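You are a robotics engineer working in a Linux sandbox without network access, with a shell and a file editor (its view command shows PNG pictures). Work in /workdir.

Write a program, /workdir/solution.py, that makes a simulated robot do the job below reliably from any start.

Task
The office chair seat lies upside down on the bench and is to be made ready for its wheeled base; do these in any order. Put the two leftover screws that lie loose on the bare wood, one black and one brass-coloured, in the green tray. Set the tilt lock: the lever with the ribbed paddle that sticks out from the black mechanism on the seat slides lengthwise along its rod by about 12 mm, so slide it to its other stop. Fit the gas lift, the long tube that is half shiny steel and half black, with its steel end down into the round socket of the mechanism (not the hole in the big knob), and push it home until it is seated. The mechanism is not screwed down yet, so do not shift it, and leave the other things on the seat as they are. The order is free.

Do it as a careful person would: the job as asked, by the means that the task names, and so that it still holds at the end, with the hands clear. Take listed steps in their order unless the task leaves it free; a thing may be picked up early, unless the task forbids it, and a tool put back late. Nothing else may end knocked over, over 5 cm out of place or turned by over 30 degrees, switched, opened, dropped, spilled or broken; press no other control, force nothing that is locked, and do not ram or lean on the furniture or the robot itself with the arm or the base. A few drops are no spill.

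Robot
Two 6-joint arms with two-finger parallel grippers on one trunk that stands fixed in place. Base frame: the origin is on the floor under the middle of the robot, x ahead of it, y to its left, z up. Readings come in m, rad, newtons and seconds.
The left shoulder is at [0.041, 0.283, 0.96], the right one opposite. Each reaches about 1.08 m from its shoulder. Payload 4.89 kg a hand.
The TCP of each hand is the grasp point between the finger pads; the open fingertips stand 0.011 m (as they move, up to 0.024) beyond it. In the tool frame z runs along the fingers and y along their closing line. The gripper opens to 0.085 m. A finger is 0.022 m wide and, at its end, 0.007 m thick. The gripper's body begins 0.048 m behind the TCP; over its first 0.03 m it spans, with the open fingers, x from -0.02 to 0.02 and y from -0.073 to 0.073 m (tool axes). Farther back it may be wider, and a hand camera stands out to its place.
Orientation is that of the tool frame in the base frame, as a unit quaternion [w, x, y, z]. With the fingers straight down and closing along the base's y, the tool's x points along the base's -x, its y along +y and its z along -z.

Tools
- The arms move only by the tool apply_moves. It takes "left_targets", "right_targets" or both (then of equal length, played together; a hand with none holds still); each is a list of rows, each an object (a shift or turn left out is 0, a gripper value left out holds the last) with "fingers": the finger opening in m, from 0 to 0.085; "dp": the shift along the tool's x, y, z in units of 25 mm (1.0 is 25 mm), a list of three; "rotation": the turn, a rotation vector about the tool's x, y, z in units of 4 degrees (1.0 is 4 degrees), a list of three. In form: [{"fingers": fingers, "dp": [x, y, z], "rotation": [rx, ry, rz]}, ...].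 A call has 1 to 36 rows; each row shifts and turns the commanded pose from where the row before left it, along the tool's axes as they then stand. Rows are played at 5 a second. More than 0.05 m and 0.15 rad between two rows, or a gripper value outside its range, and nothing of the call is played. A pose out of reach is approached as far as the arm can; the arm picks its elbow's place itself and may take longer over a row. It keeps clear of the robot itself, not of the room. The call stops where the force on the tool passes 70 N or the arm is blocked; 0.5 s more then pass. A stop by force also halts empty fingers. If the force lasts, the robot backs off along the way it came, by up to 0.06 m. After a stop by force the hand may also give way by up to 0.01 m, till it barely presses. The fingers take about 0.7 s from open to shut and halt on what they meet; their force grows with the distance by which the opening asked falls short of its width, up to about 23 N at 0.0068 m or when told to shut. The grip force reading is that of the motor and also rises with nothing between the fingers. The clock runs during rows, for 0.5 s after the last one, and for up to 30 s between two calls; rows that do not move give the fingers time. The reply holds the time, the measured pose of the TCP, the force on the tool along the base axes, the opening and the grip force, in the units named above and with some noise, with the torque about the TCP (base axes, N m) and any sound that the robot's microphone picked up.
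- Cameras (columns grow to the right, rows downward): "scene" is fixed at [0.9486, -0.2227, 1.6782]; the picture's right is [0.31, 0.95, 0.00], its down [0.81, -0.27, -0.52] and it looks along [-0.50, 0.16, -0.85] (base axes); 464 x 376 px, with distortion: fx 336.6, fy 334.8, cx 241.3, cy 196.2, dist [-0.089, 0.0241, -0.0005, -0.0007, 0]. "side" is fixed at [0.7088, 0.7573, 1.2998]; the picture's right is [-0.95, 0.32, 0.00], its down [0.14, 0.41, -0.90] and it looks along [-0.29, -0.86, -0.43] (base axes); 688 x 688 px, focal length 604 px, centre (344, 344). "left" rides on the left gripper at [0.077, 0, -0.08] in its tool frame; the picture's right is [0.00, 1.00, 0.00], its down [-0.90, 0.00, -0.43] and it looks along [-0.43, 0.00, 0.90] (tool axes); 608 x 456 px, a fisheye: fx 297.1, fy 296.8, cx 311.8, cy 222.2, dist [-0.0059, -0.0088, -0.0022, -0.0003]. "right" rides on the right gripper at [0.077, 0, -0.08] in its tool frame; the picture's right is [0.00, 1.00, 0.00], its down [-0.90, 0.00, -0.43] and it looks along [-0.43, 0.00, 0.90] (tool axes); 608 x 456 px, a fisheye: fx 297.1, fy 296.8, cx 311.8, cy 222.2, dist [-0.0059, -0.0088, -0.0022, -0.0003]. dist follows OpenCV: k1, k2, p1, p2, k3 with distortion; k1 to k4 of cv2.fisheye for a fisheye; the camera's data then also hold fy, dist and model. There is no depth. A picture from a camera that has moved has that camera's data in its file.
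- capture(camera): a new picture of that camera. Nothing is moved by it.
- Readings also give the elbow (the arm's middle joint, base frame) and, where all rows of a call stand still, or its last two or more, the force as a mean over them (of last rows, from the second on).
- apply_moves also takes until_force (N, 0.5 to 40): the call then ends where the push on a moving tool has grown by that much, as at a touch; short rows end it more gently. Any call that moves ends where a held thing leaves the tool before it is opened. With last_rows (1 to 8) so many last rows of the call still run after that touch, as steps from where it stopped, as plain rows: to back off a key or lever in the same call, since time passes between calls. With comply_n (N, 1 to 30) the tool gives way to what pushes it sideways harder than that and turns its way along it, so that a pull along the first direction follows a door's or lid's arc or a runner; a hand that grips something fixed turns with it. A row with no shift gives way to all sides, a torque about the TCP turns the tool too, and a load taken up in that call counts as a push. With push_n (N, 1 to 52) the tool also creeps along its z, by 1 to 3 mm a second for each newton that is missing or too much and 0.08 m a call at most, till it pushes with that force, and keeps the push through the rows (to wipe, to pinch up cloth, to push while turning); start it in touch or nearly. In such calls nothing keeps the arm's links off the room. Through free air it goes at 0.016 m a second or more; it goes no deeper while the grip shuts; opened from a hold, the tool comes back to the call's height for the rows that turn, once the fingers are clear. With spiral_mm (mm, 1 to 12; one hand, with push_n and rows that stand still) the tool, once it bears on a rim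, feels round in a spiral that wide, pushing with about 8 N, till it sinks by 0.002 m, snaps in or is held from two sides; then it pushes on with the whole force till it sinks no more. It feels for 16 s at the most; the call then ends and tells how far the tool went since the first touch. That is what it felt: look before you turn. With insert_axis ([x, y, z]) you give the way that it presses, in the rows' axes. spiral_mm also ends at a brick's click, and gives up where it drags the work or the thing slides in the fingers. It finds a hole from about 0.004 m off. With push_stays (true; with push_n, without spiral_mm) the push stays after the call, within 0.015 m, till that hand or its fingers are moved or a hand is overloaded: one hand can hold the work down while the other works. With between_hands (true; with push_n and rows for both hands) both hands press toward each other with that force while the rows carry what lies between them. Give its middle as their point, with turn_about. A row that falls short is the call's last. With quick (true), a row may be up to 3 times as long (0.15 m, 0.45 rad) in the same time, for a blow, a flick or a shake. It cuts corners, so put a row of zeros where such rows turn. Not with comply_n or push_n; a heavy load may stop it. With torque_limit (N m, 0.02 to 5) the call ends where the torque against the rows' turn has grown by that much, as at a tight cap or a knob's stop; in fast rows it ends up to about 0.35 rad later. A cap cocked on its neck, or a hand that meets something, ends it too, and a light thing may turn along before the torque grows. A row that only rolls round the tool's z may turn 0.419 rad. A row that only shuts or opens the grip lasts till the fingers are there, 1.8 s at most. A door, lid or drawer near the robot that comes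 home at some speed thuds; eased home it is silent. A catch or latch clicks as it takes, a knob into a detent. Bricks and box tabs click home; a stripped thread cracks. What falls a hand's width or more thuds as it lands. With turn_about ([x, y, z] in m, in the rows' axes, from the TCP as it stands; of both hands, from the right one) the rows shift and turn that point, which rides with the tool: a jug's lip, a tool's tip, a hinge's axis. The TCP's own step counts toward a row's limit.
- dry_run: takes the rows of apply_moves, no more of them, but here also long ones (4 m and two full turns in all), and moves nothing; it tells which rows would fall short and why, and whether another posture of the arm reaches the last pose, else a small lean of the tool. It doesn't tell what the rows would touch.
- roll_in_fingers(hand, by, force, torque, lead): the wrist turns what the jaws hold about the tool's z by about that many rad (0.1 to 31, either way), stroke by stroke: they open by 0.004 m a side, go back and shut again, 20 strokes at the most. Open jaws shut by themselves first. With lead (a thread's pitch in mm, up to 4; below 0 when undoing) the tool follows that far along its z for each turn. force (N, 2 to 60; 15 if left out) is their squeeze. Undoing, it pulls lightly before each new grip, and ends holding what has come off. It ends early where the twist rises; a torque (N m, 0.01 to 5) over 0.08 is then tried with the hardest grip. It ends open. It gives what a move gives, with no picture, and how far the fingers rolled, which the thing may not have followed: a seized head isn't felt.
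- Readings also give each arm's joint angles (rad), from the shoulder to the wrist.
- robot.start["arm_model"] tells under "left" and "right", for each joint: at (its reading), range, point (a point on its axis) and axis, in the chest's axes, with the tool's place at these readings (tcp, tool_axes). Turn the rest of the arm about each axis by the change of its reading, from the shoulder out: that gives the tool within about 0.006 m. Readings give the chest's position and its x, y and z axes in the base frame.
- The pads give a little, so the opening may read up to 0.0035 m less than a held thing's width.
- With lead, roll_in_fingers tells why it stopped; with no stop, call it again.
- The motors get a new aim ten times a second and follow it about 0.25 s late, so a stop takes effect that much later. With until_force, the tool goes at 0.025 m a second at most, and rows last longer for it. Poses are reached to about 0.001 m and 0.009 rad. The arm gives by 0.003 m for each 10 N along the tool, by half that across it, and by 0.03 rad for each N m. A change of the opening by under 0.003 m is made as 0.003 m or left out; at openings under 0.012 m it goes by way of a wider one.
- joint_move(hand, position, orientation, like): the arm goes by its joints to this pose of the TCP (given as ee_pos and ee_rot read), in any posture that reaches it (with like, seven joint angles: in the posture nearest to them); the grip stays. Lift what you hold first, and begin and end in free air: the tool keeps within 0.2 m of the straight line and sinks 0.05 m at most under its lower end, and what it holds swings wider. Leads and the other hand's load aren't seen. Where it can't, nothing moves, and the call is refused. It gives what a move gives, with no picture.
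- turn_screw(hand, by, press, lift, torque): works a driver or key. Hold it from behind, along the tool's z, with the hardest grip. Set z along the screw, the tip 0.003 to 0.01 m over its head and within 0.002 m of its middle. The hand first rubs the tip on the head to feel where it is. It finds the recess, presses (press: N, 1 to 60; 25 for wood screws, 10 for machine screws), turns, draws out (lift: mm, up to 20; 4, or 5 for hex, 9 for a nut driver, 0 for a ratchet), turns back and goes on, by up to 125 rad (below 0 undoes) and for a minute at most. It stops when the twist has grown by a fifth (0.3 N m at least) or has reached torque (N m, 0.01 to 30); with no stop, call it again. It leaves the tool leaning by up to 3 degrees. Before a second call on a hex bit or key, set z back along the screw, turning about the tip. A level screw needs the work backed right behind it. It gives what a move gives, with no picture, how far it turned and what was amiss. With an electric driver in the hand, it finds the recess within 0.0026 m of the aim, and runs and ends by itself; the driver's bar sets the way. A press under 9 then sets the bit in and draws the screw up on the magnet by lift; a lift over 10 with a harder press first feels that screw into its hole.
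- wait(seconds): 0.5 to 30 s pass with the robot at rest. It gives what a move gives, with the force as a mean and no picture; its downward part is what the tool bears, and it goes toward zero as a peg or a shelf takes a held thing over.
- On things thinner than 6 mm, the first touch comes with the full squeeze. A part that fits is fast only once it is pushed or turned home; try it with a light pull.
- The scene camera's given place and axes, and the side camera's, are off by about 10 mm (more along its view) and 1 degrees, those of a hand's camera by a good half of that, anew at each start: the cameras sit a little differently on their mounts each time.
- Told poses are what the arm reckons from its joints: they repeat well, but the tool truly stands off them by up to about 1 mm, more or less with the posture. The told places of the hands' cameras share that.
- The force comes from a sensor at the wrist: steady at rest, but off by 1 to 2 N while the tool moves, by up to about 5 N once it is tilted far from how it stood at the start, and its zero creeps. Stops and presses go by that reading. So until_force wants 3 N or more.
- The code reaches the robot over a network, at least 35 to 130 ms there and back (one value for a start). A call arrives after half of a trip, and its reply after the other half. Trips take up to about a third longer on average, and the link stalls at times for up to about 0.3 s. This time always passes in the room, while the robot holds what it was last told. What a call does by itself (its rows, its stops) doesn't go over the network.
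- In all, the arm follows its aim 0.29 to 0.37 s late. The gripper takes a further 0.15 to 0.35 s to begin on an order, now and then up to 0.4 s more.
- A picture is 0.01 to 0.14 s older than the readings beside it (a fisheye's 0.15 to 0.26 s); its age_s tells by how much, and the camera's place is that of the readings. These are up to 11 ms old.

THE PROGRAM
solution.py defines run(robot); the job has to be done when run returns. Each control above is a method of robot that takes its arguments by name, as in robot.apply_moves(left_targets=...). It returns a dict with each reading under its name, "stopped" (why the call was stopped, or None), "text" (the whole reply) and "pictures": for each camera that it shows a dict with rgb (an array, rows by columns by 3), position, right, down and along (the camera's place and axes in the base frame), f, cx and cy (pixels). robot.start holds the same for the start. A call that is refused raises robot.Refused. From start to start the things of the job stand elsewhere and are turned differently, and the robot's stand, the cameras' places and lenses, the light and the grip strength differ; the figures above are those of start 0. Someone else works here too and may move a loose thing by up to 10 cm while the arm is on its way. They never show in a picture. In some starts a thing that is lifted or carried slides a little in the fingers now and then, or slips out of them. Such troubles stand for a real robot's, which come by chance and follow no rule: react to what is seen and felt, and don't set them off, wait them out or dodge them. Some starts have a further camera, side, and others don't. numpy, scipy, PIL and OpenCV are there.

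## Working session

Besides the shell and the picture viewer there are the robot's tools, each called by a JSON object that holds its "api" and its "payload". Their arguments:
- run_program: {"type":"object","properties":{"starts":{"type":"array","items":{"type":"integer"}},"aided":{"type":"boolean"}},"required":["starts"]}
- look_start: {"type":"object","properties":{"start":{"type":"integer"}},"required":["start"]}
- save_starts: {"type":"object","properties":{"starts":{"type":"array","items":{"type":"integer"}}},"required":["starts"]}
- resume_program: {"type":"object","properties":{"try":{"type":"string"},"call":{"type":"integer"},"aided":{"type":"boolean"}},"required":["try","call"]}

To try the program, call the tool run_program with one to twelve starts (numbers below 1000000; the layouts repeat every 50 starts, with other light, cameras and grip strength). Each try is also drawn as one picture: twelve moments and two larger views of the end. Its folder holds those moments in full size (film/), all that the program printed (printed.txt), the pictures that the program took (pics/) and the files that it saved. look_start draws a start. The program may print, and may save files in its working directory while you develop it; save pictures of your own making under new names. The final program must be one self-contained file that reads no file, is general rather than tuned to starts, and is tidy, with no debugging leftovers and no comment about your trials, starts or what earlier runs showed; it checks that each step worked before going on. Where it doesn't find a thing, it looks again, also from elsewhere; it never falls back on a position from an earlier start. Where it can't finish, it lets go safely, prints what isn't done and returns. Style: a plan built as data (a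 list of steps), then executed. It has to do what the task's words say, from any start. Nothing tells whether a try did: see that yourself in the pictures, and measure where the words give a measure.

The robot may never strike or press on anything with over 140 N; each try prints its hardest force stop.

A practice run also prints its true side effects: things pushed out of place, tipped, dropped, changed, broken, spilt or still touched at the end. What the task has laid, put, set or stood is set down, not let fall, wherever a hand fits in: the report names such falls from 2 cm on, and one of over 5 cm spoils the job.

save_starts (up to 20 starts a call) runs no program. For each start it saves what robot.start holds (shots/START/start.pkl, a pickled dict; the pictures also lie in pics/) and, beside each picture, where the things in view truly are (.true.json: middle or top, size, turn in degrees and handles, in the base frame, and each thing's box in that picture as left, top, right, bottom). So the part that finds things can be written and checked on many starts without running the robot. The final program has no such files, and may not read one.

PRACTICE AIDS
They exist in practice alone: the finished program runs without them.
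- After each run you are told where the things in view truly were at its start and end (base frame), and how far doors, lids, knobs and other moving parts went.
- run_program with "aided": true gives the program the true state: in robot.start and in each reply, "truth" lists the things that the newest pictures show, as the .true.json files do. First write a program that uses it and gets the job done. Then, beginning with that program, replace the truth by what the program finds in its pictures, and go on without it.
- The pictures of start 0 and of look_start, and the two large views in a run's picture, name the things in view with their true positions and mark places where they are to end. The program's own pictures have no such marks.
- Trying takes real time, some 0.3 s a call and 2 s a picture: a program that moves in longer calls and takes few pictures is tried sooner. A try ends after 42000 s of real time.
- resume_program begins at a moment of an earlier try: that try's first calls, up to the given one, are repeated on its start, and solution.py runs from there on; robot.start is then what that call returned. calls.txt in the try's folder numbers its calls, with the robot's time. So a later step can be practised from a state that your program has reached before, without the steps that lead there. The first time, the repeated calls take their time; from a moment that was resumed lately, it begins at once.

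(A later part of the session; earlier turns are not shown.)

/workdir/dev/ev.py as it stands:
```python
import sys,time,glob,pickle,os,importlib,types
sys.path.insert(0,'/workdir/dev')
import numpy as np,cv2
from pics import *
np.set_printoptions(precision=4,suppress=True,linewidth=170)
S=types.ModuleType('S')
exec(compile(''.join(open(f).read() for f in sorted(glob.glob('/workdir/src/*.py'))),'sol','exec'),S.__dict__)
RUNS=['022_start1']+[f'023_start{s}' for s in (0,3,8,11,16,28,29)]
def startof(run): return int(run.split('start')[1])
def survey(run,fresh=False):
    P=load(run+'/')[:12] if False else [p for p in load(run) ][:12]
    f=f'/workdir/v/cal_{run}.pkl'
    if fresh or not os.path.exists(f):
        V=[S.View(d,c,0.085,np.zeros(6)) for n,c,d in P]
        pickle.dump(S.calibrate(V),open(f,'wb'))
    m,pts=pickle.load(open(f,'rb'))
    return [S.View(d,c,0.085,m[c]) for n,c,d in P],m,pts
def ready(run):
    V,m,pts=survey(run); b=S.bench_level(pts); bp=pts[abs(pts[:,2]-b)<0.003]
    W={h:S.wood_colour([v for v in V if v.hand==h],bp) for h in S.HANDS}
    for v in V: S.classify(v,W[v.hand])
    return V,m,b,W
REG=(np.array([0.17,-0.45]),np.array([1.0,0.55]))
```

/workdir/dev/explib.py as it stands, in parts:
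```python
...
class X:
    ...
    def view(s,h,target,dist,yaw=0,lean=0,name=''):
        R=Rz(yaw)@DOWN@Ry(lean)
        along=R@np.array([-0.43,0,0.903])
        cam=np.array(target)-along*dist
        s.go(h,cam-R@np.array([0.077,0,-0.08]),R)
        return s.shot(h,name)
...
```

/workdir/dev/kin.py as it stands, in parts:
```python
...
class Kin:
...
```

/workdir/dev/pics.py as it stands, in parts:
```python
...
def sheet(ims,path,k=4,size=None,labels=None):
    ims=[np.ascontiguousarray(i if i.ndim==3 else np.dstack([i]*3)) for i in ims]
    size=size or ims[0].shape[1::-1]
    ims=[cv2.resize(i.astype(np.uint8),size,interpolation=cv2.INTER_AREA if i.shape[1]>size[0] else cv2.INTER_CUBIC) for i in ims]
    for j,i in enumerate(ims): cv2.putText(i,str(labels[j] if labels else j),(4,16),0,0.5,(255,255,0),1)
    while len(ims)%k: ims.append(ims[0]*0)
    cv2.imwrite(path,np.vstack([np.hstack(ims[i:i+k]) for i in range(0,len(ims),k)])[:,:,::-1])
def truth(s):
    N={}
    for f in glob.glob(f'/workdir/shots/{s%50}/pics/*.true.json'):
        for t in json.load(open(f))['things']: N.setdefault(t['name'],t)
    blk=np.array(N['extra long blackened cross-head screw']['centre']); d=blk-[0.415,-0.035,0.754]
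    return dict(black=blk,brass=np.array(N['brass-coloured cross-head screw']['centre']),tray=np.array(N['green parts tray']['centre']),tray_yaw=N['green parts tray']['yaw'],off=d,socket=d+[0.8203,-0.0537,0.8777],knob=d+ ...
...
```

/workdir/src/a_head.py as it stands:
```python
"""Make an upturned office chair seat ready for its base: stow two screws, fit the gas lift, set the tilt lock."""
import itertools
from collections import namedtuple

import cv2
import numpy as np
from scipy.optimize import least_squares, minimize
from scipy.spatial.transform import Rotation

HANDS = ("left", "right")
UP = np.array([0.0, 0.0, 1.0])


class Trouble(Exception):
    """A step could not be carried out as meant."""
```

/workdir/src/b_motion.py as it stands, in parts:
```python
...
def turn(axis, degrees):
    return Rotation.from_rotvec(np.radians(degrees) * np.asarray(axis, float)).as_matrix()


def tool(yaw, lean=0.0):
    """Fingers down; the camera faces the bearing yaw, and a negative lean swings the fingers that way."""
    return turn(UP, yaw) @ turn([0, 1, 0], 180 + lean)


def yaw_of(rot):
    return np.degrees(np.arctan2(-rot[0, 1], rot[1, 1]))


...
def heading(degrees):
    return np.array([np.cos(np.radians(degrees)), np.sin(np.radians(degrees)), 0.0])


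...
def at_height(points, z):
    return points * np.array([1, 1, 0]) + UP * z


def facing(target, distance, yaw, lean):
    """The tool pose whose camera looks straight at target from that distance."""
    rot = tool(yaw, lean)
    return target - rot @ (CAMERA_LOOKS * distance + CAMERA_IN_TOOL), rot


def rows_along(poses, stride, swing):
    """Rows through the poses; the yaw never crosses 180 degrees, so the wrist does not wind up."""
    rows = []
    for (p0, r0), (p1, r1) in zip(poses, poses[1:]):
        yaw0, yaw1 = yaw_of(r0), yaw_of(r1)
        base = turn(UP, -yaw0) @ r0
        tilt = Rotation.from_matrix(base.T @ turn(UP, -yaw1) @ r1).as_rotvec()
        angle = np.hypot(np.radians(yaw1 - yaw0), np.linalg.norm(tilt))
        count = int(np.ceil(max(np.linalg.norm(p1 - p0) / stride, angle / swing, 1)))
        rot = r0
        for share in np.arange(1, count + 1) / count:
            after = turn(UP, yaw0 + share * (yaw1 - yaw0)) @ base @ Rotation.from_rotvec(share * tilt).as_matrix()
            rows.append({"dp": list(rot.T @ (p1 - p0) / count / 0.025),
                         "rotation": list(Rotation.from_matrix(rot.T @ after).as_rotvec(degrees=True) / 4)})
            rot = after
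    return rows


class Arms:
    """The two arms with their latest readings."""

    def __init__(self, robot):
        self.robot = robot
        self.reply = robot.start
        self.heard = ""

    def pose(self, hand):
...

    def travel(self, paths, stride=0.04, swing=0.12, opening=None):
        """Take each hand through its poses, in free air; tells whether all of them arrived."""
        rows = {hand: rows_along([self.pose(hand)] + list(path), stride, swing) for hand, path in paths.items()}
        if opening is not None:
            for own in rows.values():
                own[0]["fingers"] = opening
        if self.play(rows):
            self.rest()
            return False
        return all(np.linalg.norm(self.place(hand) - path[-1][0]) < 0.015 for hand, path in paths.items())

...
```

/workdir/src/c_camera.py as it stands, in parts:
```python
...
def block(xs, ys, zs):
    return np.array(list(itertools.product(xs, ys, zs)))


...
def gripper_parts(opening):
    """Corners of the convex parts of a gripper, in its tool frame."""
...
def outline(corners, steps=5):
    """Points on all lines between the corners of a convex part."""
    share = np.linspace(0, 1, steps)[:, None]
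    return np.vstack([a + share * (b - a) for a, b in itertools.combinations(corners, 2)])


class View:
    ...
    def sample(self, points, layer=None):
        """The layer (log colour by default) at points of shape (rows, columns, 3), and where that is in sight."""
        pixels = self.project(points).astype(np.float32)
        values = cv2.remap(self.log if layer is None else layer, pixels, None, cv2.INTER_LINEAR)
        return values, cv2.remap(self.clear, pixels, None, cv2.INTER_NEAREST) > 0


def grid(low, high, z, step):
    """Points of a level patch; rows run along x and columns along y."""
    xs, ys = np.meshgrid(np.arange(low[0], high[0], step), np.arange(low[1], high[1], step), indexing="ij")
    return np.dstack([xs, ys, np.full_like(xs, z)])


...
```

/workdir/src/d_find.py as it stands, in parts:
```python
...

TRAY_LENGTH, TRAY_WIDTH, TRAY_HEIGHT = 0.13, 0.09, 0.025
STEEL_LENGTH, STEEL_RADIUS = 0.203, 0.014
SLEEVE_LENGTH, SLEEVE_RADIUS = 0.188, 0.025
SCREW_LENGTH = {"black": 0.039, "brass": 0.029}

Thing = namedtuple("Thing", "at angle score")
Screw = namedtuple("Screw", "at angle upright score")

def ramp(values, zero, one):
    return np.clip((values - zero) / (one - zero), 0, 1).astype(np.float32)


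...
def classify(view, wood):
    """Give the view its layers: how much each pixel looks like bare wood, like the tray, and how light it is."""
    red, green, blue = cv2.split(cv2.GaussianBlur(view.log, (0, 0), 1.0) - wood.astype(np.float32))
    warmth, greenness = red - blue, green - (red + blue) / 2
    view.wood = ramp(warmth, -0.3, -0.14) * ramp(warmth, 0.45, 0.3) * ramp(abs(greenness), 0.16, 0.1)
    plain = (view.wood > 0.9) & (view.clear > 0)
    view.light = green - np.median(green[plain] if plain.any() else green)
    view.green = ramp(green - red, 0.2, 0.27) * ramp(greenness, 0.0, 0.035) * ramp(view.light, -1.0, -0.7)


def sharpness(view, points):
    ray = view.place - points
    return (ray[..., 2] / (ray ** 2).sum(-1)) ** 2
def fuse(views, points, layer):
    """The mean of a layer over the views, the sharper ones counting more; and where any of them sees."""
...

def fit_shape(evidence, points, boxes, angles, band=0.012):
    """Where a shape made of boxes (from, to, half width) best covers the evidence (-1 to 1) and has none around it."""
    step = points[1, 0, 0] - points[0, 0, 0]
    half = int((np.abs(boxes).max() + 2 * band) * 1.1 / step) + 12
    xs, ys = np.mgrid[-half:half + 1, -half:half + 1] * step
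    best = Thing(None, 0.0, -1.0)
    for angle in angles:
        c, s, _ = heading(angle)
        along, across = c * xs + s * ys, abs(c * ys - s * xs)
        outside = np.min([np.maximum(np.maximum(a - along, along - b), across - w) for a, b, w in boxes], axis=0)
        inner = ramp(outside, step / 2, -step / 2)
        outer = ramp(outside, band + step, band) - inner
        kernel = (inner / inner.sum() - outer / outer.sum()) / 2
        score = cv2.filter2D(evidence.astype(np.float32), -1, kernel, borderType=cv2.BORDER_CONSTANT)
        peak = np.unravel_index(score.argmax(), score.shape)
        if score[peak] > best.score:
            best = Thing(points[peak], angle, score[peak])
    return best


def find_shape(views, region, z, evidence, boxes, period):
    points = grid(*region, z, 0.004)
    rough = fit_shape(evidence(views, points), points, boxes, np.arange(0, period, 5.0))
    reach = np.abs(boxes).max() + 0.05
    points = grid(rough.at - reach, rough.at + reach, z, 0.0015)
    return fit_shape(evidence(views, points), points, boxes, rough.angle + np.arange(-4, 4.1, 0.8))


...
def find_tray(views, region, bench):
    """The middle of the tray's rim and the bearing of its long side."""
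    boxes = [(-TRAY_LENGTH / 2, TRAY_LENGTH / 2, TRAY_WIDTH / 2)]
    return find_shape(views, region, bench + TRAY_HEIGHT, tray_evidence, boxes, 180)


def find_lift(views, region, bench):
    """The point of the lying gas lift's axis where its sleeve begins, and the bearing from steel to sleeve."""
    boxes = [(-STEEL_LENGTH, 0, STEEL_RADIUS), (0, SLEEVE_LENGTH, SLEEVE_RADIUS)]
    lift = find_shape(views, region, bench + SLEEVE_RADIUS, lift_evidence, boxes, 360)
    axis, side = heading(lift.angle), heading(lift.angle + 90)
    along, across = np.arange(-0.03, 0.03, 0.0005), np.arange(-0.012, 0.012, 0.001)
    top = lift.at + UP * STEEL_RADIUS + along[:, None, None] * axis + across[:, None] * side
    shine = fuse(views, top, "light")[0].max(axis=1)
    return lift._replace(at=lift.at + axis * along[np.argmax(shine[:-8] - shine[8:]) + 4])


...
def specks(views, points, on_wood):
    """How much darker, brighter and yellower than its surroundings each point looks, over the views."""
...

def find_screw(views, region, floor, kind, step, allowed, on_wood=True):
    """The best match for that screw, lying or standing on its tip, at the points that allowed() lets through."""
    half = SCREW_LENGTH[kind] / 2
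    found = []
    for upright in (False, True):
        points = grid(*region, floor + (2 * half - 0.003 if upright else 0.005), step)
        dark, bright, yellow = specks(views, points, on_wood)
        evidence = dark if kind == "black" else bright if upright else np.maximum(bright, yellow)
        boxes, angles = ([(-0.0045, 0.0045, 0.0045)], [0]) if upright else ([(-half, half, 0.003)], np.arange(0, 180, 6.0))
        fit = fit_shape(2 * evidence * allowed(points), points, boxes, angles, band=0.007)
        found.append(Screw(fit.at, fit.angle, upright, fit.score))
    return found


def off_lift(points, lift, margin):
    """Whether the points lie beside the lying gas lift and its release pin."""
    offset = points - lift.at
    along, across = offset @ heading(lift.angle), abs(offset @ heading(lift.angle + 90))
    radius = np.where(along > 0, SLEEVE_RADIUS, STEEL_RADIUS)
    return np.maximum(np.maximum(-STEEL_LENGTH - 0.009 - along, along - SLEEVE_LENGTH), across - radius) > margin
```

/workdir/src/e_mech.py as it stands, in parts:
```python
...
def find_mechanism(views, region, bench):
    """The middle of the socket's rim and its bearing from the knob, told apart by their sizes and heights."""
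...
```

View /workdir/v/a.png

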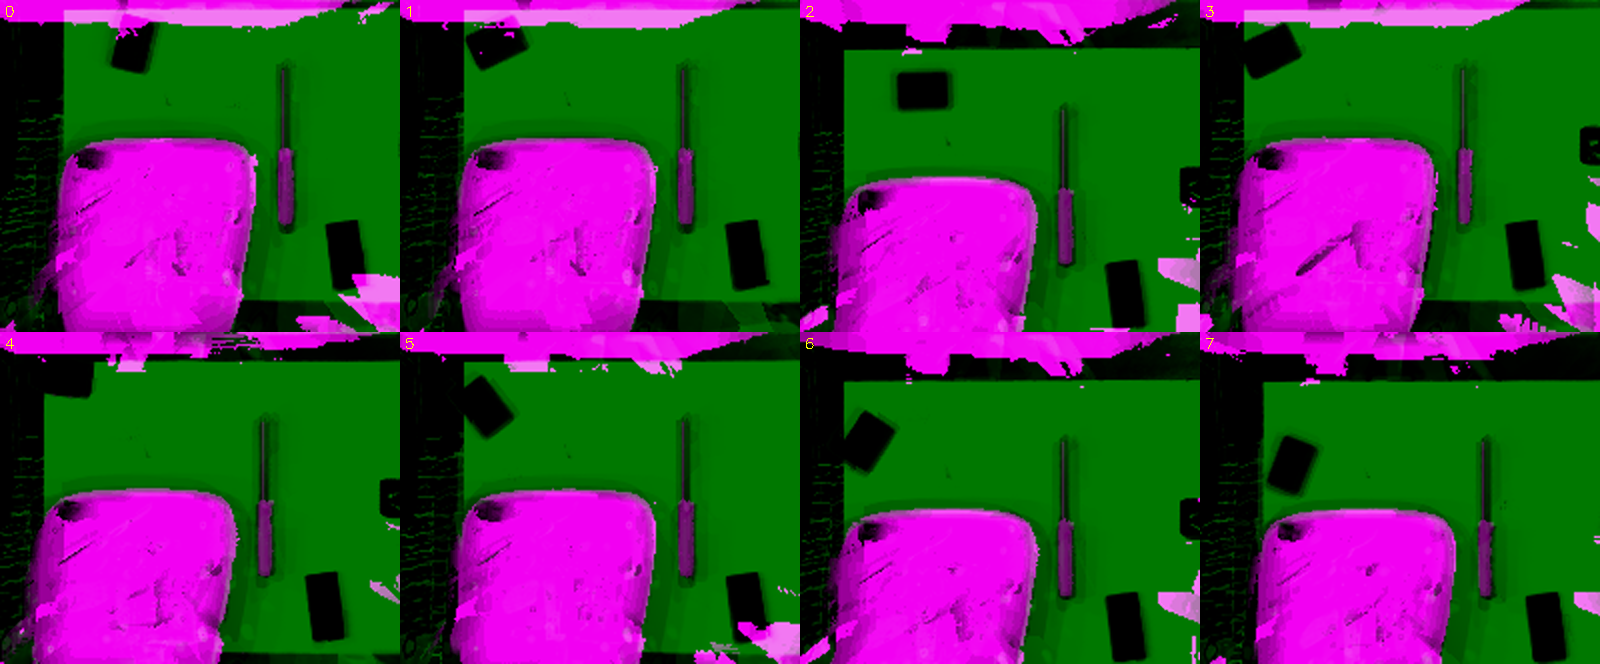

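```bash
cd /workdir; python3 - <<'E'
p='/workdir/src/a_head.py'; s=open(p).read()
s=s.replace("from scipy.optimize import least_squares, minimize\n","from scipy import ndimage\nfrom scipy.optimize import least_squares\n")
open(p,'w').write(s)
p='/workdir/src/d_find.py'; s=open(p).read()
s=s.replace('''like bare wood, like the tray, and how light it is."""''','''like wood, the tray or the seat, and how light it is."""''')
s=s.replace('''ramp(view.light, -1.0, -0.7)


def sharp''','''ramp(view.light, -1.0, -0.7)
    view.dull = ramp(warmth, -0.14, -0.3) * ramp(view.light, 0.15, -0.05) * (1 - view.green)


def sharp''')
a=s.index('def off_lift')
s=s[:a].rstrip()+'\n\n\n'
a=s.index('def find_screw')
s=s[:a]+'''def find_screw(views, region, floor, kind, step, allowed, on_wood=True, stances=(False, True)):
    """The best match for that screw, lying or standing on its tip, at the points that allowed() lets through."""
    half = SCREW_LENGTH[kind] / 2
    found = []
    for upright in stances:
        points = grid(*region, floor + (2 * half - 0.003 if upright else 0.005), step)
        dark, bright, yellow = specks(views, points, on_wood)
        evidence = dark if kind == "black" else bright if upright else np.maximum(bright, yellow)
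        boxes, angles = ([(-0.0045, 0.0045, 0.0045)], [0]) if upright else ([(-half, half, 0.003)], np.arange(0, 180, 6.0))
        fit = fit_shape(2 * evidence * allowed(points), points, boxes, angles, band=0.007)
        found.append(Screw(fit.at, fit.angle, upright, fit.score))
    return max(found, key=lambda screw: screw.score)


'''
s=s.replace('''def fit_shape(evidence, points, boxes, angles, band=0.012):''','''def beside(points, boxes, at, angle):
    """How far the points lie outside a shape made of boxes (from, to, half width), seen from above."""
    along, across = (points - at) @ heading(angle), abs((points - at) @ heading(angle + 90))
    return np.min([np.maximum(np.maximum(a - along, along - b), across - w) for a, b, w in boxes], axis=0)


def fit_shape(evidence, points, boxes, angles, band=0.012):''')
s=s.replace('''    """Where a shape made of boxes (from, to, half width) best covers the evidence (-1 to 1) and has none around it."""''','''    """Where the shape best covers the evidence (-1 to 1) and has none around it."""''')
s=s.replace('''    xs, ys = np.mgrid[-half:half + 1, -half:half + 1] * step
''','''    offsets = np.dstack([*np.mgrid[-half:half + 1, -half:half + 1] * step, np.zeros((2 * half + 1,) * 2)])
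''')
s=s.replace('''        c, s, _ = heading(angle)
        along, across = c * xs + s * ys, abs(c * ys - s * xs)
        outside = np.min([np.maximum(np.maximum(a - along, along - b), across - w) for a, b, w in boxes], axis=0)
''','''        outside = beside(offsets, boxes, 0, angle)
''')
s=s.replace('''TRAY_LENGTH, TRAY_WIDTH, TRAY_HEIGHT = 0.13, 0.09, 0.025
''','''TRAY_LENGTH, TRAY_WIDTH, TRAY_HEIGHT, TRAY_FLOOR = 0.13, 0.09, 0.025, 0.002
''').replace('''SCREW_LENGTH = {"black": 0.039, "brass": 0.029}
''','''SCREW_LENGTH = {"black": 0.039, "brass": 0.029}
TRAY_SHAPE = [(-TRAY_LENGTH / 2, TRAY_LENGTH / 2, TRAY_WIDTH / 2)]
LIFT_SHAPE = [(-STEEL_LENGTH, 0, STEEL_RADIUS), (0, SLEEVE_LENGTH, SLEEVE_RADIUS)]
''')
s=s.replace('''    boxes = [(-TRAY_LENGTH / 2, TRAY_LENGTH / 2, TRAY_WIDTH / 2)]
    return find_shape(views, region, bench + TRAY_HEIGHT, tray_evidence, boxes, 180)''','''    return find_shape(views, region, bench + TRAY_HEIGHT, tray_evidence, TRAY_SHAPE, 180)''')
s=s.replace('''    boxes = [(-STEEL_LENGTH, 0, STEEL_RADIUS), (0, SLEEVE_LENGTH, SLEEVE_RADIUS)]
    lift = find_shape(views, region, bench + SLEEVE_RADIUS, lift_evidence, boxes, 360)''','''    lift = find_shape(views, region, bench + SLEEVE_RADIUS, lift_evidence, LIFT_SHAPE, 360)''')
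open(p,'w').write(s)
E
cat > src/f_scene.py <<'E'
# ---------------------------------------------------------------- the bench and its free room

WORKSPACE = np.array([0.1, -0.5]), np.array([1.1, 0.6])
CELL = 0.004
SEAT_HEIGHT, CLUTTER_HEIGHT = 0.095, 0.04
BEAM_FRONT, BEAM_TOP = 0.18, 0.88


def around(point, reach):
    return point - reach, point + reach


def filled_hull(mask):
    hull = np.zeros(mask.shape, np.uint8)
    if mask.any():
        cv2.fillConvexPoly(hull, cv2.convexHull(cv2.findNonZero(mask.astype(np.uint8))), 1)
    return hull > 0


def largest_patch(mask):
    labels, _ = ndimage.label(mask)
    return mask & (labels == np.bincount(labels[mask], minlength=1).argmax())


class Scene:
    """Where everything is, as a set of views from all around shows it; what they do not show is None."""

    def __init__(self, views, bench):
        self.bench = bench
        self.cells = grid(*WORKSPACE, bench, CELL)
        self.tray = self.if_sure(find_tray(views, WORKSPACE, bench), 0.4)
        self.lift = self.if_sure(find_lift(views, WORKSPACE, bench), 0.55)
        self.mechanism = self.if_sure(find_mechanism(views, WORKSPACE, bench), 0.7)
        self.seat = self.find_seat(views)
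        wood = largest_patch(ndimage.binary_opening(fuse(views, self.cells, "wood")[0] > 0.7, iterations=3))
        wood = ndimage.binary_closing(wood, iterations=3)
        taken = self.seat | self.under(self.tray, TRAY_SHAPE, 0.004) | self.under(self.lift, LIFT_SHAPE, 0.008)
        self.bare = ndimage.binary_erosion(wood & ~taken, iterations=2)
        self.clutter = ndimage.binary_opening(filled_hull(wood) & ~wood & ~ndimage.binary_dilation(taken, iterations=6), iterations=2)
        region = self.cells[self.bare].min(axis=0), self.cells[self.bare].max(axis=0)
        self.screws = {kind: self.if_sure(find_screw(views, region, bench, kind, 0.0015, self.is_bare), 0.45) for kind in SCREW_LENGTH}

    @staticmethod
    def if_sure(thing, score):
        return thing if thing.score > score else None

    def find_seat(self, views):
        """The cells under the seat: at its widest level, nearly all views show dull cloth there."""
        samples = [view.sample(self.cells + UP * 0.055, view.dull) for view in views]
        solid = sum(dull * seen for dull, seen in samples) > 0.75 * sum(seen for _, seen in samples)
        return filled_hull(largest_patch(ndimage.binary_opening(solid & (self.cells[..., 0] > BEAM_FRONT + 0.08), iterations=4)))

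    def under(self, thing, shape, margin=0.0):
        return beside(self.cells, shape, thing.at, thing.angle) < margin if thing else np.zeros(self.cells.shape[:2], bool)

    def index(self, points):
        return np.moveaxis((points - self.cells[0, 0]) / CELL, -1, 0)

    def is_bare(self, points):
        return ndimage.map_coordinates(self.bare, self.index(points)[:2], order=0)

    def room(self, without):
        """A function that tells how far points are from all that stands on the bench, except the named thing."""
        parts = [(self.seat, SEAT_HEIGHT), (self.clutter, CLUTTER_HEIGHT), (self.cells[..., 0] < BEAM_FRONT, BEAM_TOP - self.bench),
                 (self.under(self.tray, TRAY_SHAPE) & ~self.under(self.tray, TRAY_SHAPE, -0.006), TRAY_HEIGHT),
                 (self.under(self.mechanism, [(-KNOB_TO_SOCKET - KNOB_RADIUS, 0.03, KNOB_RADIUS)]), KNOB_HEIGHT)]
        if without != "lift":
            parts += [(self.under(self.lift, [box]), SLEEVE_RADIUS + box[2]) for box in LIFT_SHAPE]
        for kind, screw in self.screws.items():
            if screw and kind != without:
                half, height = (0.006, SCREW_LENGTH[kind]) if screw.upright else (SCREW_LENGTH[kind] / 2, 0.012)
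                parts.append((self.under(screw, [(-half, half, 0.006)]), height))
        heights = np.max([mask * height for mask, height in parts], axis=0)
        distance = ndimage.distance_transform_edt(heights[..., None] <= np.arange(0, 0.25, CELL)) * CELL - CELL / 2
        return lambda points: ndimage.map_coordinates(distance, self.index(points), order=1, mode="nearest")


def hand_points(opening):
    """Points on a gripper with its camera and wrist, in the tool frame."""
    camera = block([0.03, 0.1], [-0.02, 0.02], [-0.135, -0.068])
    plug = block([-0.065, -0.03], [-0.02, 0.02], [-0.15, -0.09])
    wrist = block([-0.04, 0.04], [-0.04, 0.04], [-0.2, -0.11])
    return np.unique(np.vstack([outline(part) for part in gripper_parts(opening) + [camera, plug, wrist]]).round(4), axis=0)


def clearance(room, points, poses):
    return room(np.vstack([place + points @ rot.T for place, rot in poses])).min()


def lowest(points, rot):
    return (points @ rot[2]).min()


def carry_path(room, points, start, end, floor):
    """A low way from above start to above end that keeps the points clear."""
    detours = [0 * UP] + [0.07 * heading(angle) for angle in range(0, 360, 45)]
    for height in (TRAY_HEIGHT + 0.012, 0.065, SEAT_HEIGHT + 0.035):
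        z = floor + height - min(lowest(points, start[1]), lowest(points, end[1]))
        first, last = (at_height(start[0], z), start[1]), (at_height(end[0], z), end[1])
        wanted = min(0.008, clearance(room, points, [first, last]) - 0.001)
        paths = [[first, (first[0] + a, first[1]), (last[0] + b, last[1]), last] for a in detours for b in detours]
        paths.sort(key=lambda path: np.linalg.norm(np.diff([place for place, _ in path], axis=0), axis=1).sum())
        for path in paths:
            if clearance(room, points, poses_along(path, 0.015, 0.15)) > wanted:
                return path
    raise Trouble("there is no free way to the tray")


E
python3 - <<'E'
p='/workdir/src/b_motion.py'; s=open(p).read()
a=s.index('def rows_along'); b=s.index('class Arms')
s=s[:a]+'''def poses_along(path, stride, swing):
    """The path in short steps; the yaw never crosses 180 degrees, so the wrist does not wind up."""
    poses = [path[0]]
    for (p0, r0), (p1, r1) in zip(path, path[1:]):
        yaw0, yaw1 = yaw_of(r0), yaw_of(r1)
        base = turn(UP, -yaw0) @ r0
        tilt = Rotation.from_matrix(base.T @ turn(UP, -yaw1) @ r1).as_rotvec(degrees=True)
        angle = np.radians(abs(yaw1 - yaw0) + np.linalg.norm(tilt))
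        count = int(np.ceil(max(np.linalg.norm(p1 - p0) / stride, angle / swing)))
        poses += [(p0 + share * (p1 - p0), turn(UP, yaw0 + share * (yaw1 - yaw0)) @ base @ turn(tilt, share))
                  for share in np.linspace(0, 1, count + 1)[1:]]
    return poses


def rows_along(path, stride, swing):
    poses = poses_along(path, stride, swing)
    return [{"dp": list(r0.T @ (p1 - p0) / 0.025), "rotation": list(Rotation.from_matrix(r0.T @ r1).as_rotvec(degrees=True) / 4)}
            for (p0, r0), (p1, r1) in zip(poses, poses[1:])]


'''+s[b:]
s=s.replace("def travel(self, paths, stride=0.04, swing=0.12, opening=None)","def travel(self, paths, stride=0.04, swing=0.14, opening=None)")
open(p,'w').write(s)
E
cat > /tmp/m5.py <<'E'
from ev import *
ims=[]
for run in RUNS:
    V,m,b,W=ready(run); t=time.time(); T=truth(startof(run))
    sc=S.Scene(V,b); t1=time.time()-t
    t=time.time(); room=sc.room('brass'); t2=time.time()-t
    print(run,round(t1,1),round(t2,1),[(k,((s.at-T[k])[:2]*1e3).round(1),s.upright,round(s.score,2)) if s else None for k,s in sc.screws.items()],((sc.tray.at-T['tray'])[:2]*1e3).round(1),((sc.lift.at-T['shoulder'])*1e3).round(1))
    d=room(sc.cells+S.UP*0.004)
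    ims.append(np.dstack([(d<0.001)*200,sc.bare*120,sc.clutter*255]))
sheet(ims,'/workdir/v/a.png',4,(412,375))
print(len(S.hand_points(.03)))
E
dev/py /tmp/m5.py
```

```text
022_start1 6.9 0.4 [('black', array([1. , 0.5]), False, np.float32(0.78)), ('brass', array([ 0., -1.]), True, np.float32(0.7))] [1.5 0. ] [-2.  -1.5 -0.3]
023_start0 6.1 0.4 [('black', array([1. , 0.5]), False, np.float32(0.76)), ('brass', array([1.5, 0.5]), True, np.float32(0.63))] [3.  0.5] [-1.5 -1.5  0.1]
023_start3 6.8 0.4 [('black', array([-0.5,  0.5]), False, np.float32(0.77)), ('brass', array([-1.,  0.]), True, np.float32(0.82))] [0.5 1. ] [-2.  -1.   0.1]
023_start8 6.3 0.4 [('black', array([0. , 0.5]), False, np.float32(0.74)), ('brass', array([299.5, 427. ]), True, np.float32(0.81))] [2.  1.5] [-1.5 -1.   0.2]
023_start11 6.0 0.4 [('black', array([0.5, 0.5]), False, np.float32(0.73)), ('brass', array([-0.5, -0.5]), True, np.float32(0.81))] [3. 1.] [-1.5 -1.  -0.3]
023_start16 6.2 0.4 [('black', array([0.5, 1.5]), False, np.float32(0.72)), ('brass', array([-0.5,  0.5]), True, np.float32(0.68))] [1. 2.] [-1.5 -0.   0.2]
023_start28 6.6 0.5 [('black', array([0. , 0.5]), False, np.float32(0.77)), ('brass', array([-1. , -0.5]), True, np.float32(0.68))] [0. 1.] [-1.5 -1.  -1. ]
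023_start29 6.2 0.4 [('black', array([1. , 0.5]), False, np.float32(0.69)), ('brass', array([ 0. , -1.5]), True, np.float32(0.82))] [0.  0.5] [-0.  -1.5 -1.4]
966
```

View /workdir/v/a.png

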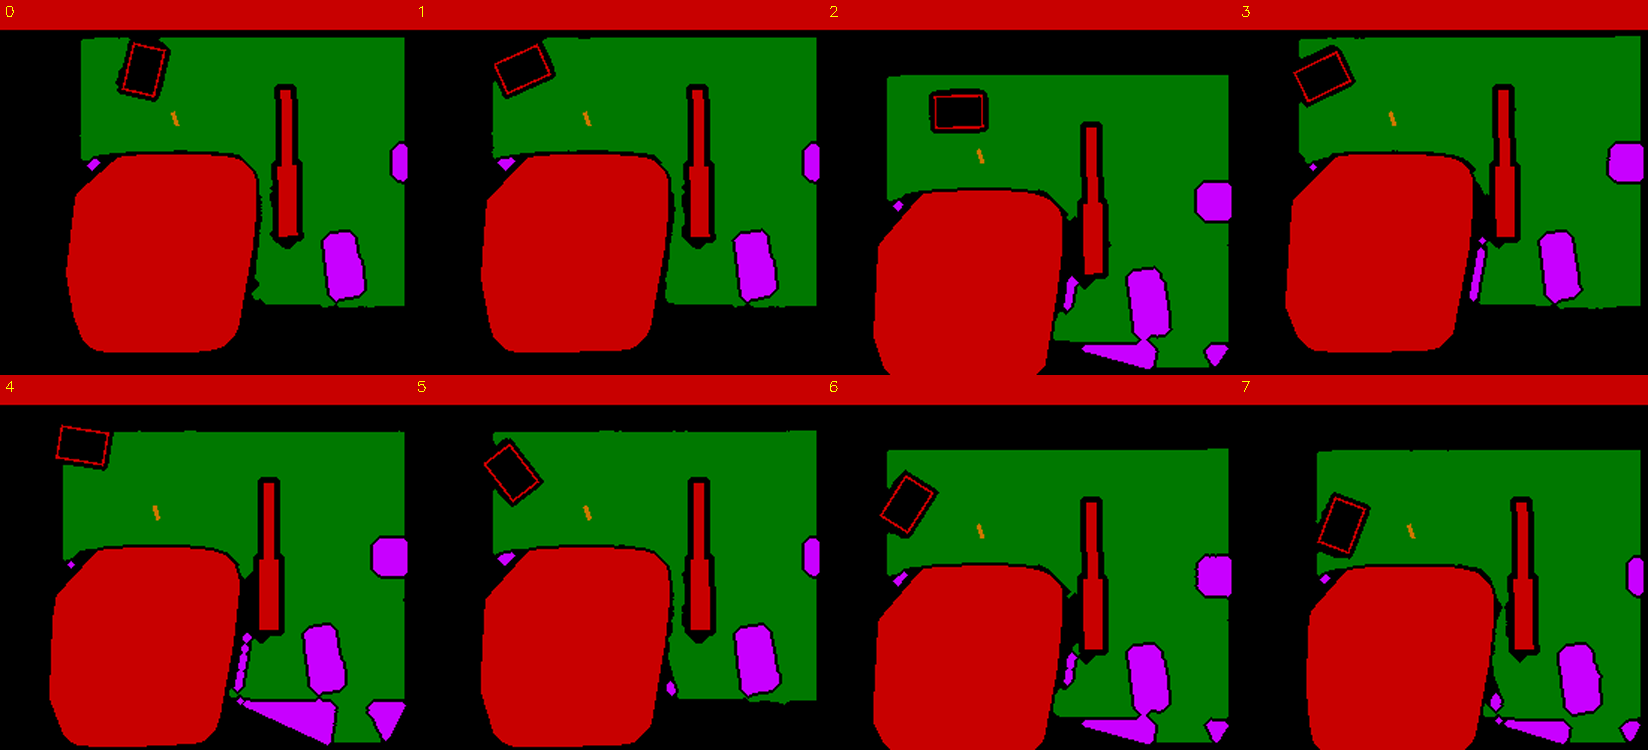

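```bash
cd /workdir; python3 - <<'E'
p='/workdir/src/f_scene.py'; s=open(p).read()
s=s.replace("np.array([1.1, 0.6])","np.array([1.1, 0.52])")
s=s.replace('''        self.seat = self.find_seat(views)
        wood = largest_patch(ndimage.binary_opening(fuse(views, self.cells, "wood")[0] > 0.7, iterations=3))
        wood = ndimage.binary_closing(wood, iterations=3)
''','''        wood = largest_patch(ndimage.binary_opening(fuse(views, self.cells, "wood")[0] > 0.7, iterations=3))
        wood = ndimage.binary_closing(wood, iterations=3)
        self.seat = self.find_seat(views)
''')
s=s.replace('''        """The cells under the seat: at its widest level, nearly all views show dull cloth there."""
        samples = [view.sample(self.cells + UP * 0.055, view.dull) for view in views]
        solid = sum(dull * seen for dull, seen in samples) > 0.75 * sum(seen for _, seen in samples)
        return filled_hull(largest_patch(ndimage.binary_opening(solid & (self.cells[..., 0] > BEAM_FRONT + 0.08), iterations=4)))
''','''        """The cells under the seat: at its widest levels, nearly all views show dull cloth there."""
        solid = np.zeros(self.cells.shape[:2], bool)
        for level in (0.055, 0.07):
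            samples = [view.sample(self.cells + UP * level, view.dull) for view in views]
            solid |= sum(dull * seen for dull, seen in samples) > 0.7 * sum(seen for _, seen in samples)
        solid = ndimage.binary_fill_holes(solid & (self.cells[..., 0] > BEAM_FRONT + 0.08))
        return filled_hull(largest_patch(ndimage.binary_opening(solid, iterations=4)))
''')
open(p,'w').write(s)
E
dev/py /tmp/m5.py
```

```text
022_start1 6.0 0.4 [('black', array([1. , 0.5]), False, np.float32(0.78)), ('brass', array([ 0., -1.]), True, np.float32(0.7))] [1.5 0. ] [-2.  -1.5 -0.3]
023_start0 5.4 0.4 [('black', array([1. , 0.5]), False, np.float32(0.76)), ('brass', array([1.5, 0.5]), True, np.float32(0.63))] [3.  0.5] [-1.5 -1.5  0.1]
023_start3 5.8 0.4 [('black', array([-0.5,  0.5]), False, np.float32(0.77)), ('brass', array([-1.,  0.]), True, np.float32(0.82))] [0.5 1. ] [-2.  -1.   0.1]
023_start8 5.8 0.4 [('black', array([-0.5,  0.5]), False, np.float32(0.74)), ('brass', array([ 0.5, -0.5]), True, np.float32(0.73))] [2.  1.5] [-1.5 -1.   0.2]
023_start11 6.1 0.3 [('black', array([0.5, 0.5]), False, np.float32(0.73)), ('brass', array([-0.5, -0.5]), True, np.float32(0.81))] [3. 1.] [-1.5 -1.  -0.3]
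023_start16 5.9 0.4 [('black', array([0.5, 1.5]), False, np.float32(0.72)), ('brass', array([-0.5,  0.5]), True, np.float32(0.68))] [1. 2.] [-1.5 -0.   0.2]
023_start28 6.1 0.4 [('black', array([-0.5,  0.5]), False, np.float32(0.76)), ('brass', array([ 0. , -0.5]), True, np.float32(0.69))] [0. 1.] [-1.5 -1.  -1. ]
023_start29 5.5 0.3 [('black', array([1. , 0.5]), False, np.float32(0.69)), ('brass', array([ 0. , -1.5]), True, np.float32(0.82))] [0.  0.5] [-0.  -1.5 -1.4]
966
```

View /workdir/v/a.png

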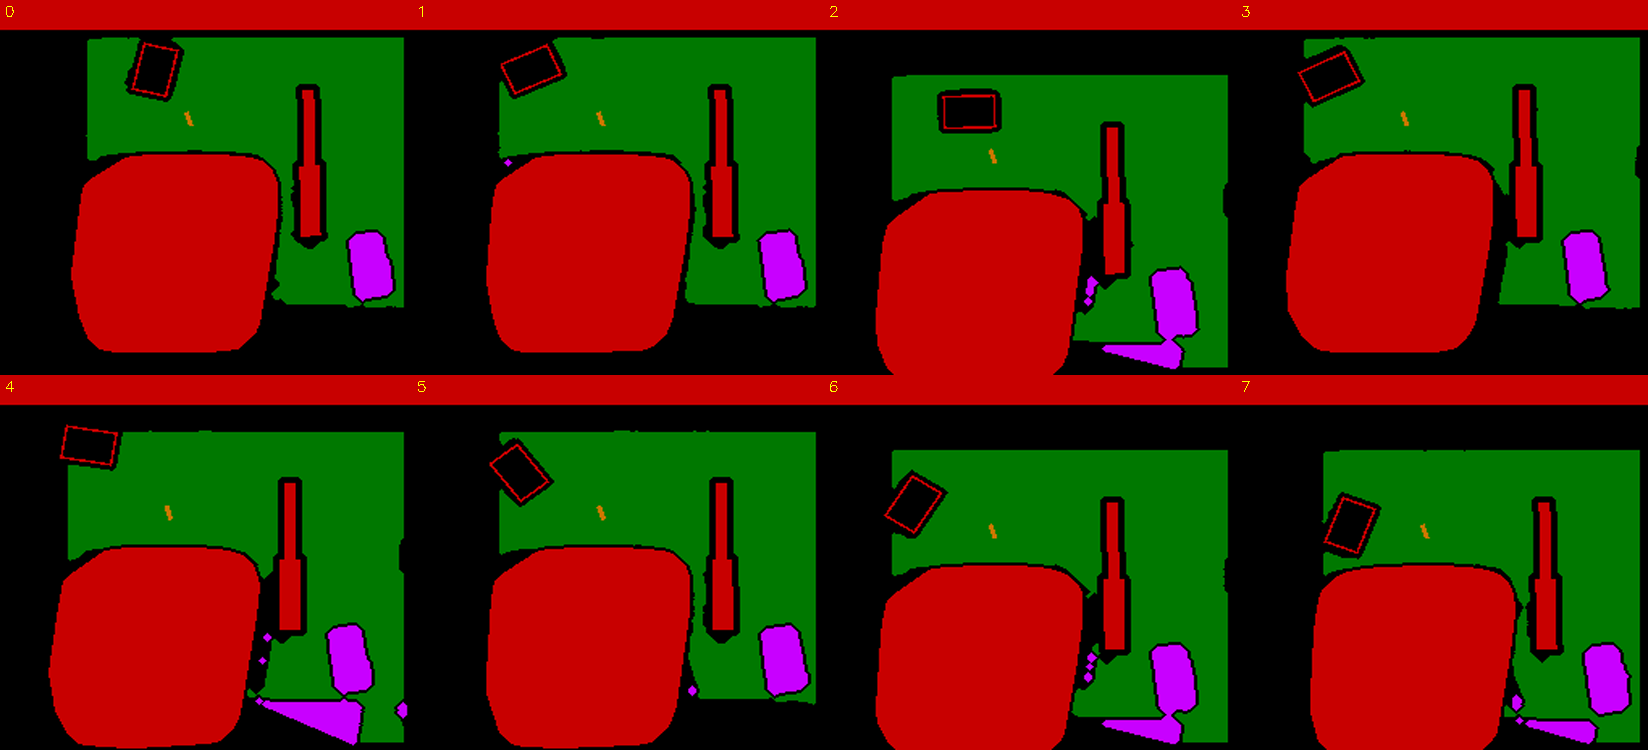

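```bash
cd /workdir; python3 - <<'E'
p='/workdir/src/f_scene.py'; s=open(p).read()
s=s.replace('''        solid = ndimage.binary_fill_holes(solid & (self.cells[..., 0] > BEAM_FRONT + 0.08))
        return filled_hull(largest_patch(ndimage.binary_opening(solid, iterations=4)))
''','''        core = largest_patch(ndimage.binary_opening(solid & (self.cells[..., 0] > BEAM_FRONT + 0.08), iterations=4))
        return filled_hull(ndimage.binary_dilation(core, iterations=12, mask=solid))
''')
open(p,'w').write(s)
E
dev/py /tmp/m5.py >/dev/null; dev/py - <<'E'
import cv2
a=cv2.imread('/workdir/v/a.png'); cv2.imwrite('/workdir/v/a.png',cv2.resize(a,None,fx=.6,fy=.6,interpolation=cv2.INTER_AREA))
E
cat > /tmp/k1.py <<'E'
from ev import *
from kin import *
R=Kin(st,'right'); L=Kin(st,'left')
for dx,dy in ((0,0),(.1,-.05),(.1,.05),(.12,.07)):
    so=np.array([.8203+dx,-.0537+dy,.8777]); out=[]
    for name,ps in dict(
      v35=[S.facing(so+[0,0,.05],.26,35,-32)],v100=[S.facing(so+[0,0,.05],.26,100,-32)],
      steel=[(so+[0,0,.097],S.tool(85,-60))],
      **{f'lev{a}':[(so+[-.002,-.18,z],S.turn(S.heading(86),-a)@S.tool(86)) for z in (.11,-.005)] for a in (0,15,25)}).items():
        Q=R.path(ps); out.append((name,None if Q is None else np.degrees(Q[0][2]).round()))
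    print(dx,dy,out)
print(np.degrees(R.rng), np.degrees(R.at))
E
dev/py /tmp/k1.py
```

```text
0 0 [('v35', np.float64(94.0)), ('v100', np.float64(42.0)), ('steel', np.float64(73.0)), ('lev0', np.float64(56.0)), ('lev15', np.float64(73.0)), ('lev25', np.float64(82.0))]
0.1 -0.05 [('v35', np.float64(79.0)), ('v100', None), ('steel', np.float64(47.0)), ('lev0', np.float64(20.0)), ('lev15', np.float64(51.0)), ('lev25', np.float64(63.0))]
0.1 0.05 [('v35', np.float64(71.0)), ('v100', None), ('steel', np.float64(40.0)), ('lev0', None), ('lev15', np.float64(43.0)), ('lev25', np.float64(56.0))]
0.12 0.07 [('v35', np.float64(65.0)), ('v100', None), ('steel', np.float64(28.0)), ('lev0', None), ('lev15', np.float64(32.0)), ('lev25', np.float64(48.0))]
[[-170.      170.    ]
 [ -94.9998  112.0001]
 [   2.0002  164.    ]
 [ -66.0002  273.0001]
 [-170.      170.    ]
 [-175.0002  175.0002]] [-9.4601 10.3098 85.3501 95.7802 90.0598 -9.42  ]
```

View /workdir/v/a.png

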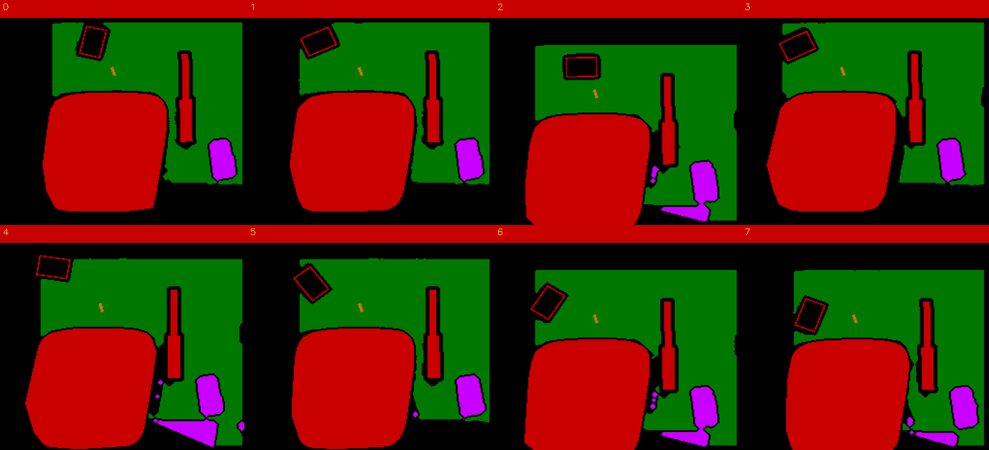

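```bash
cd /workdir; cat > /tmp/k1.py <<'E'
from ev import *
from kin import *
R=Kin(st,'right'); L=Kin(st,'left')
for dx,dy in ((.1,-.05),(.1,.05),(.12,.07)):
    so=np.array([.8203+dx,-.0537+dy,.8777]); out=[]
    for yaw in (80,85,90,95,100):
      for d,lean in ((.26,-32),(.23,-40)):
       for roll in (0,25):
        tg=so+[0,0,.05]; p,r=S.facing(tg,d,yaw,lean); Q=S.turn(r@S.CAMERA_LOOKS,roll)
        p,r=tg+Q@(p-tg),Q@r
        Q=R.path([S.facing(tg,.26,35,-32),(p,r)]); out.append(((yaw,lean,roll),None if Q is None else int(np.degrees(Q[-1][2]))))
    print(dx,dy,out)
E
dev/py /tmp/k1.py
```

```text
0.1 -0.05 [((80, -32, 0), 41), ((80, -32, 25), None), ((80, -40, 0), 48), ((80, -40, 25), 21), ((85, -32, 0), 31), ((85, -32, 25), None), ((85, -40, 0), 40), ((85, -40, 25), None), ((90, -32, 0), 17), ((90, -32, 25), None), ((90, -40, 0), 29), ((90, -40, 25), None), ((95, -32, 0), None), ((95, -32, 25), None), ((95, -40, 0), 8), ((95, -40, 25), None), ((100, -32, 0), None), ((100, -32, 25), None), ((100, -40, 0), None), ((100, -40, 25), None)]
0.1 0.05 [((80, -32, 0), 35), ((80, -32, 25), None), ((80, -40, 0), 44), ((80, -40, 25), 15), ((85, -32, 0), 25), ((85, -32, 25), None), ((85, -40, 0), 35), ((85, -40, 25), None), ((90, -32, 0), None), ((90, -32, 25), None), ((90, -40, 0), 23), ((90, -40, 25), None), ((95, -32, 0), None), ((95, -32, 25), None), ((95, -40, 0), None), ((95, -40, 25), None), ((100, -32, 0), None), ((100, -32, 25), None), ((100, -40, 0), None), ((100, -40, 25), None)]
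0.12 0.07 [((80, -32, 0), 23), ((80, -32, 25), None), ((80, -40, 0), 35), ((80, -40, 25), None), ((85, -32, 0), None), ((85, -32, 25), None), ((85, -40, 0), 23), ((85, -40, 25), None), ((90, -32, 0), None), ((90, -32, 25), None), ((90, -40, 0), None), ((90, -40, 25), None), ((95, -32, 0), None), ((95, -32, 25), None), ((95, -40, 0), None), ((95, -40, 25), None), ((100, -32, 0), None), ((100, -32, 25), None), ((100, -40, 0), None), ((100, -40, 25), None)]
```

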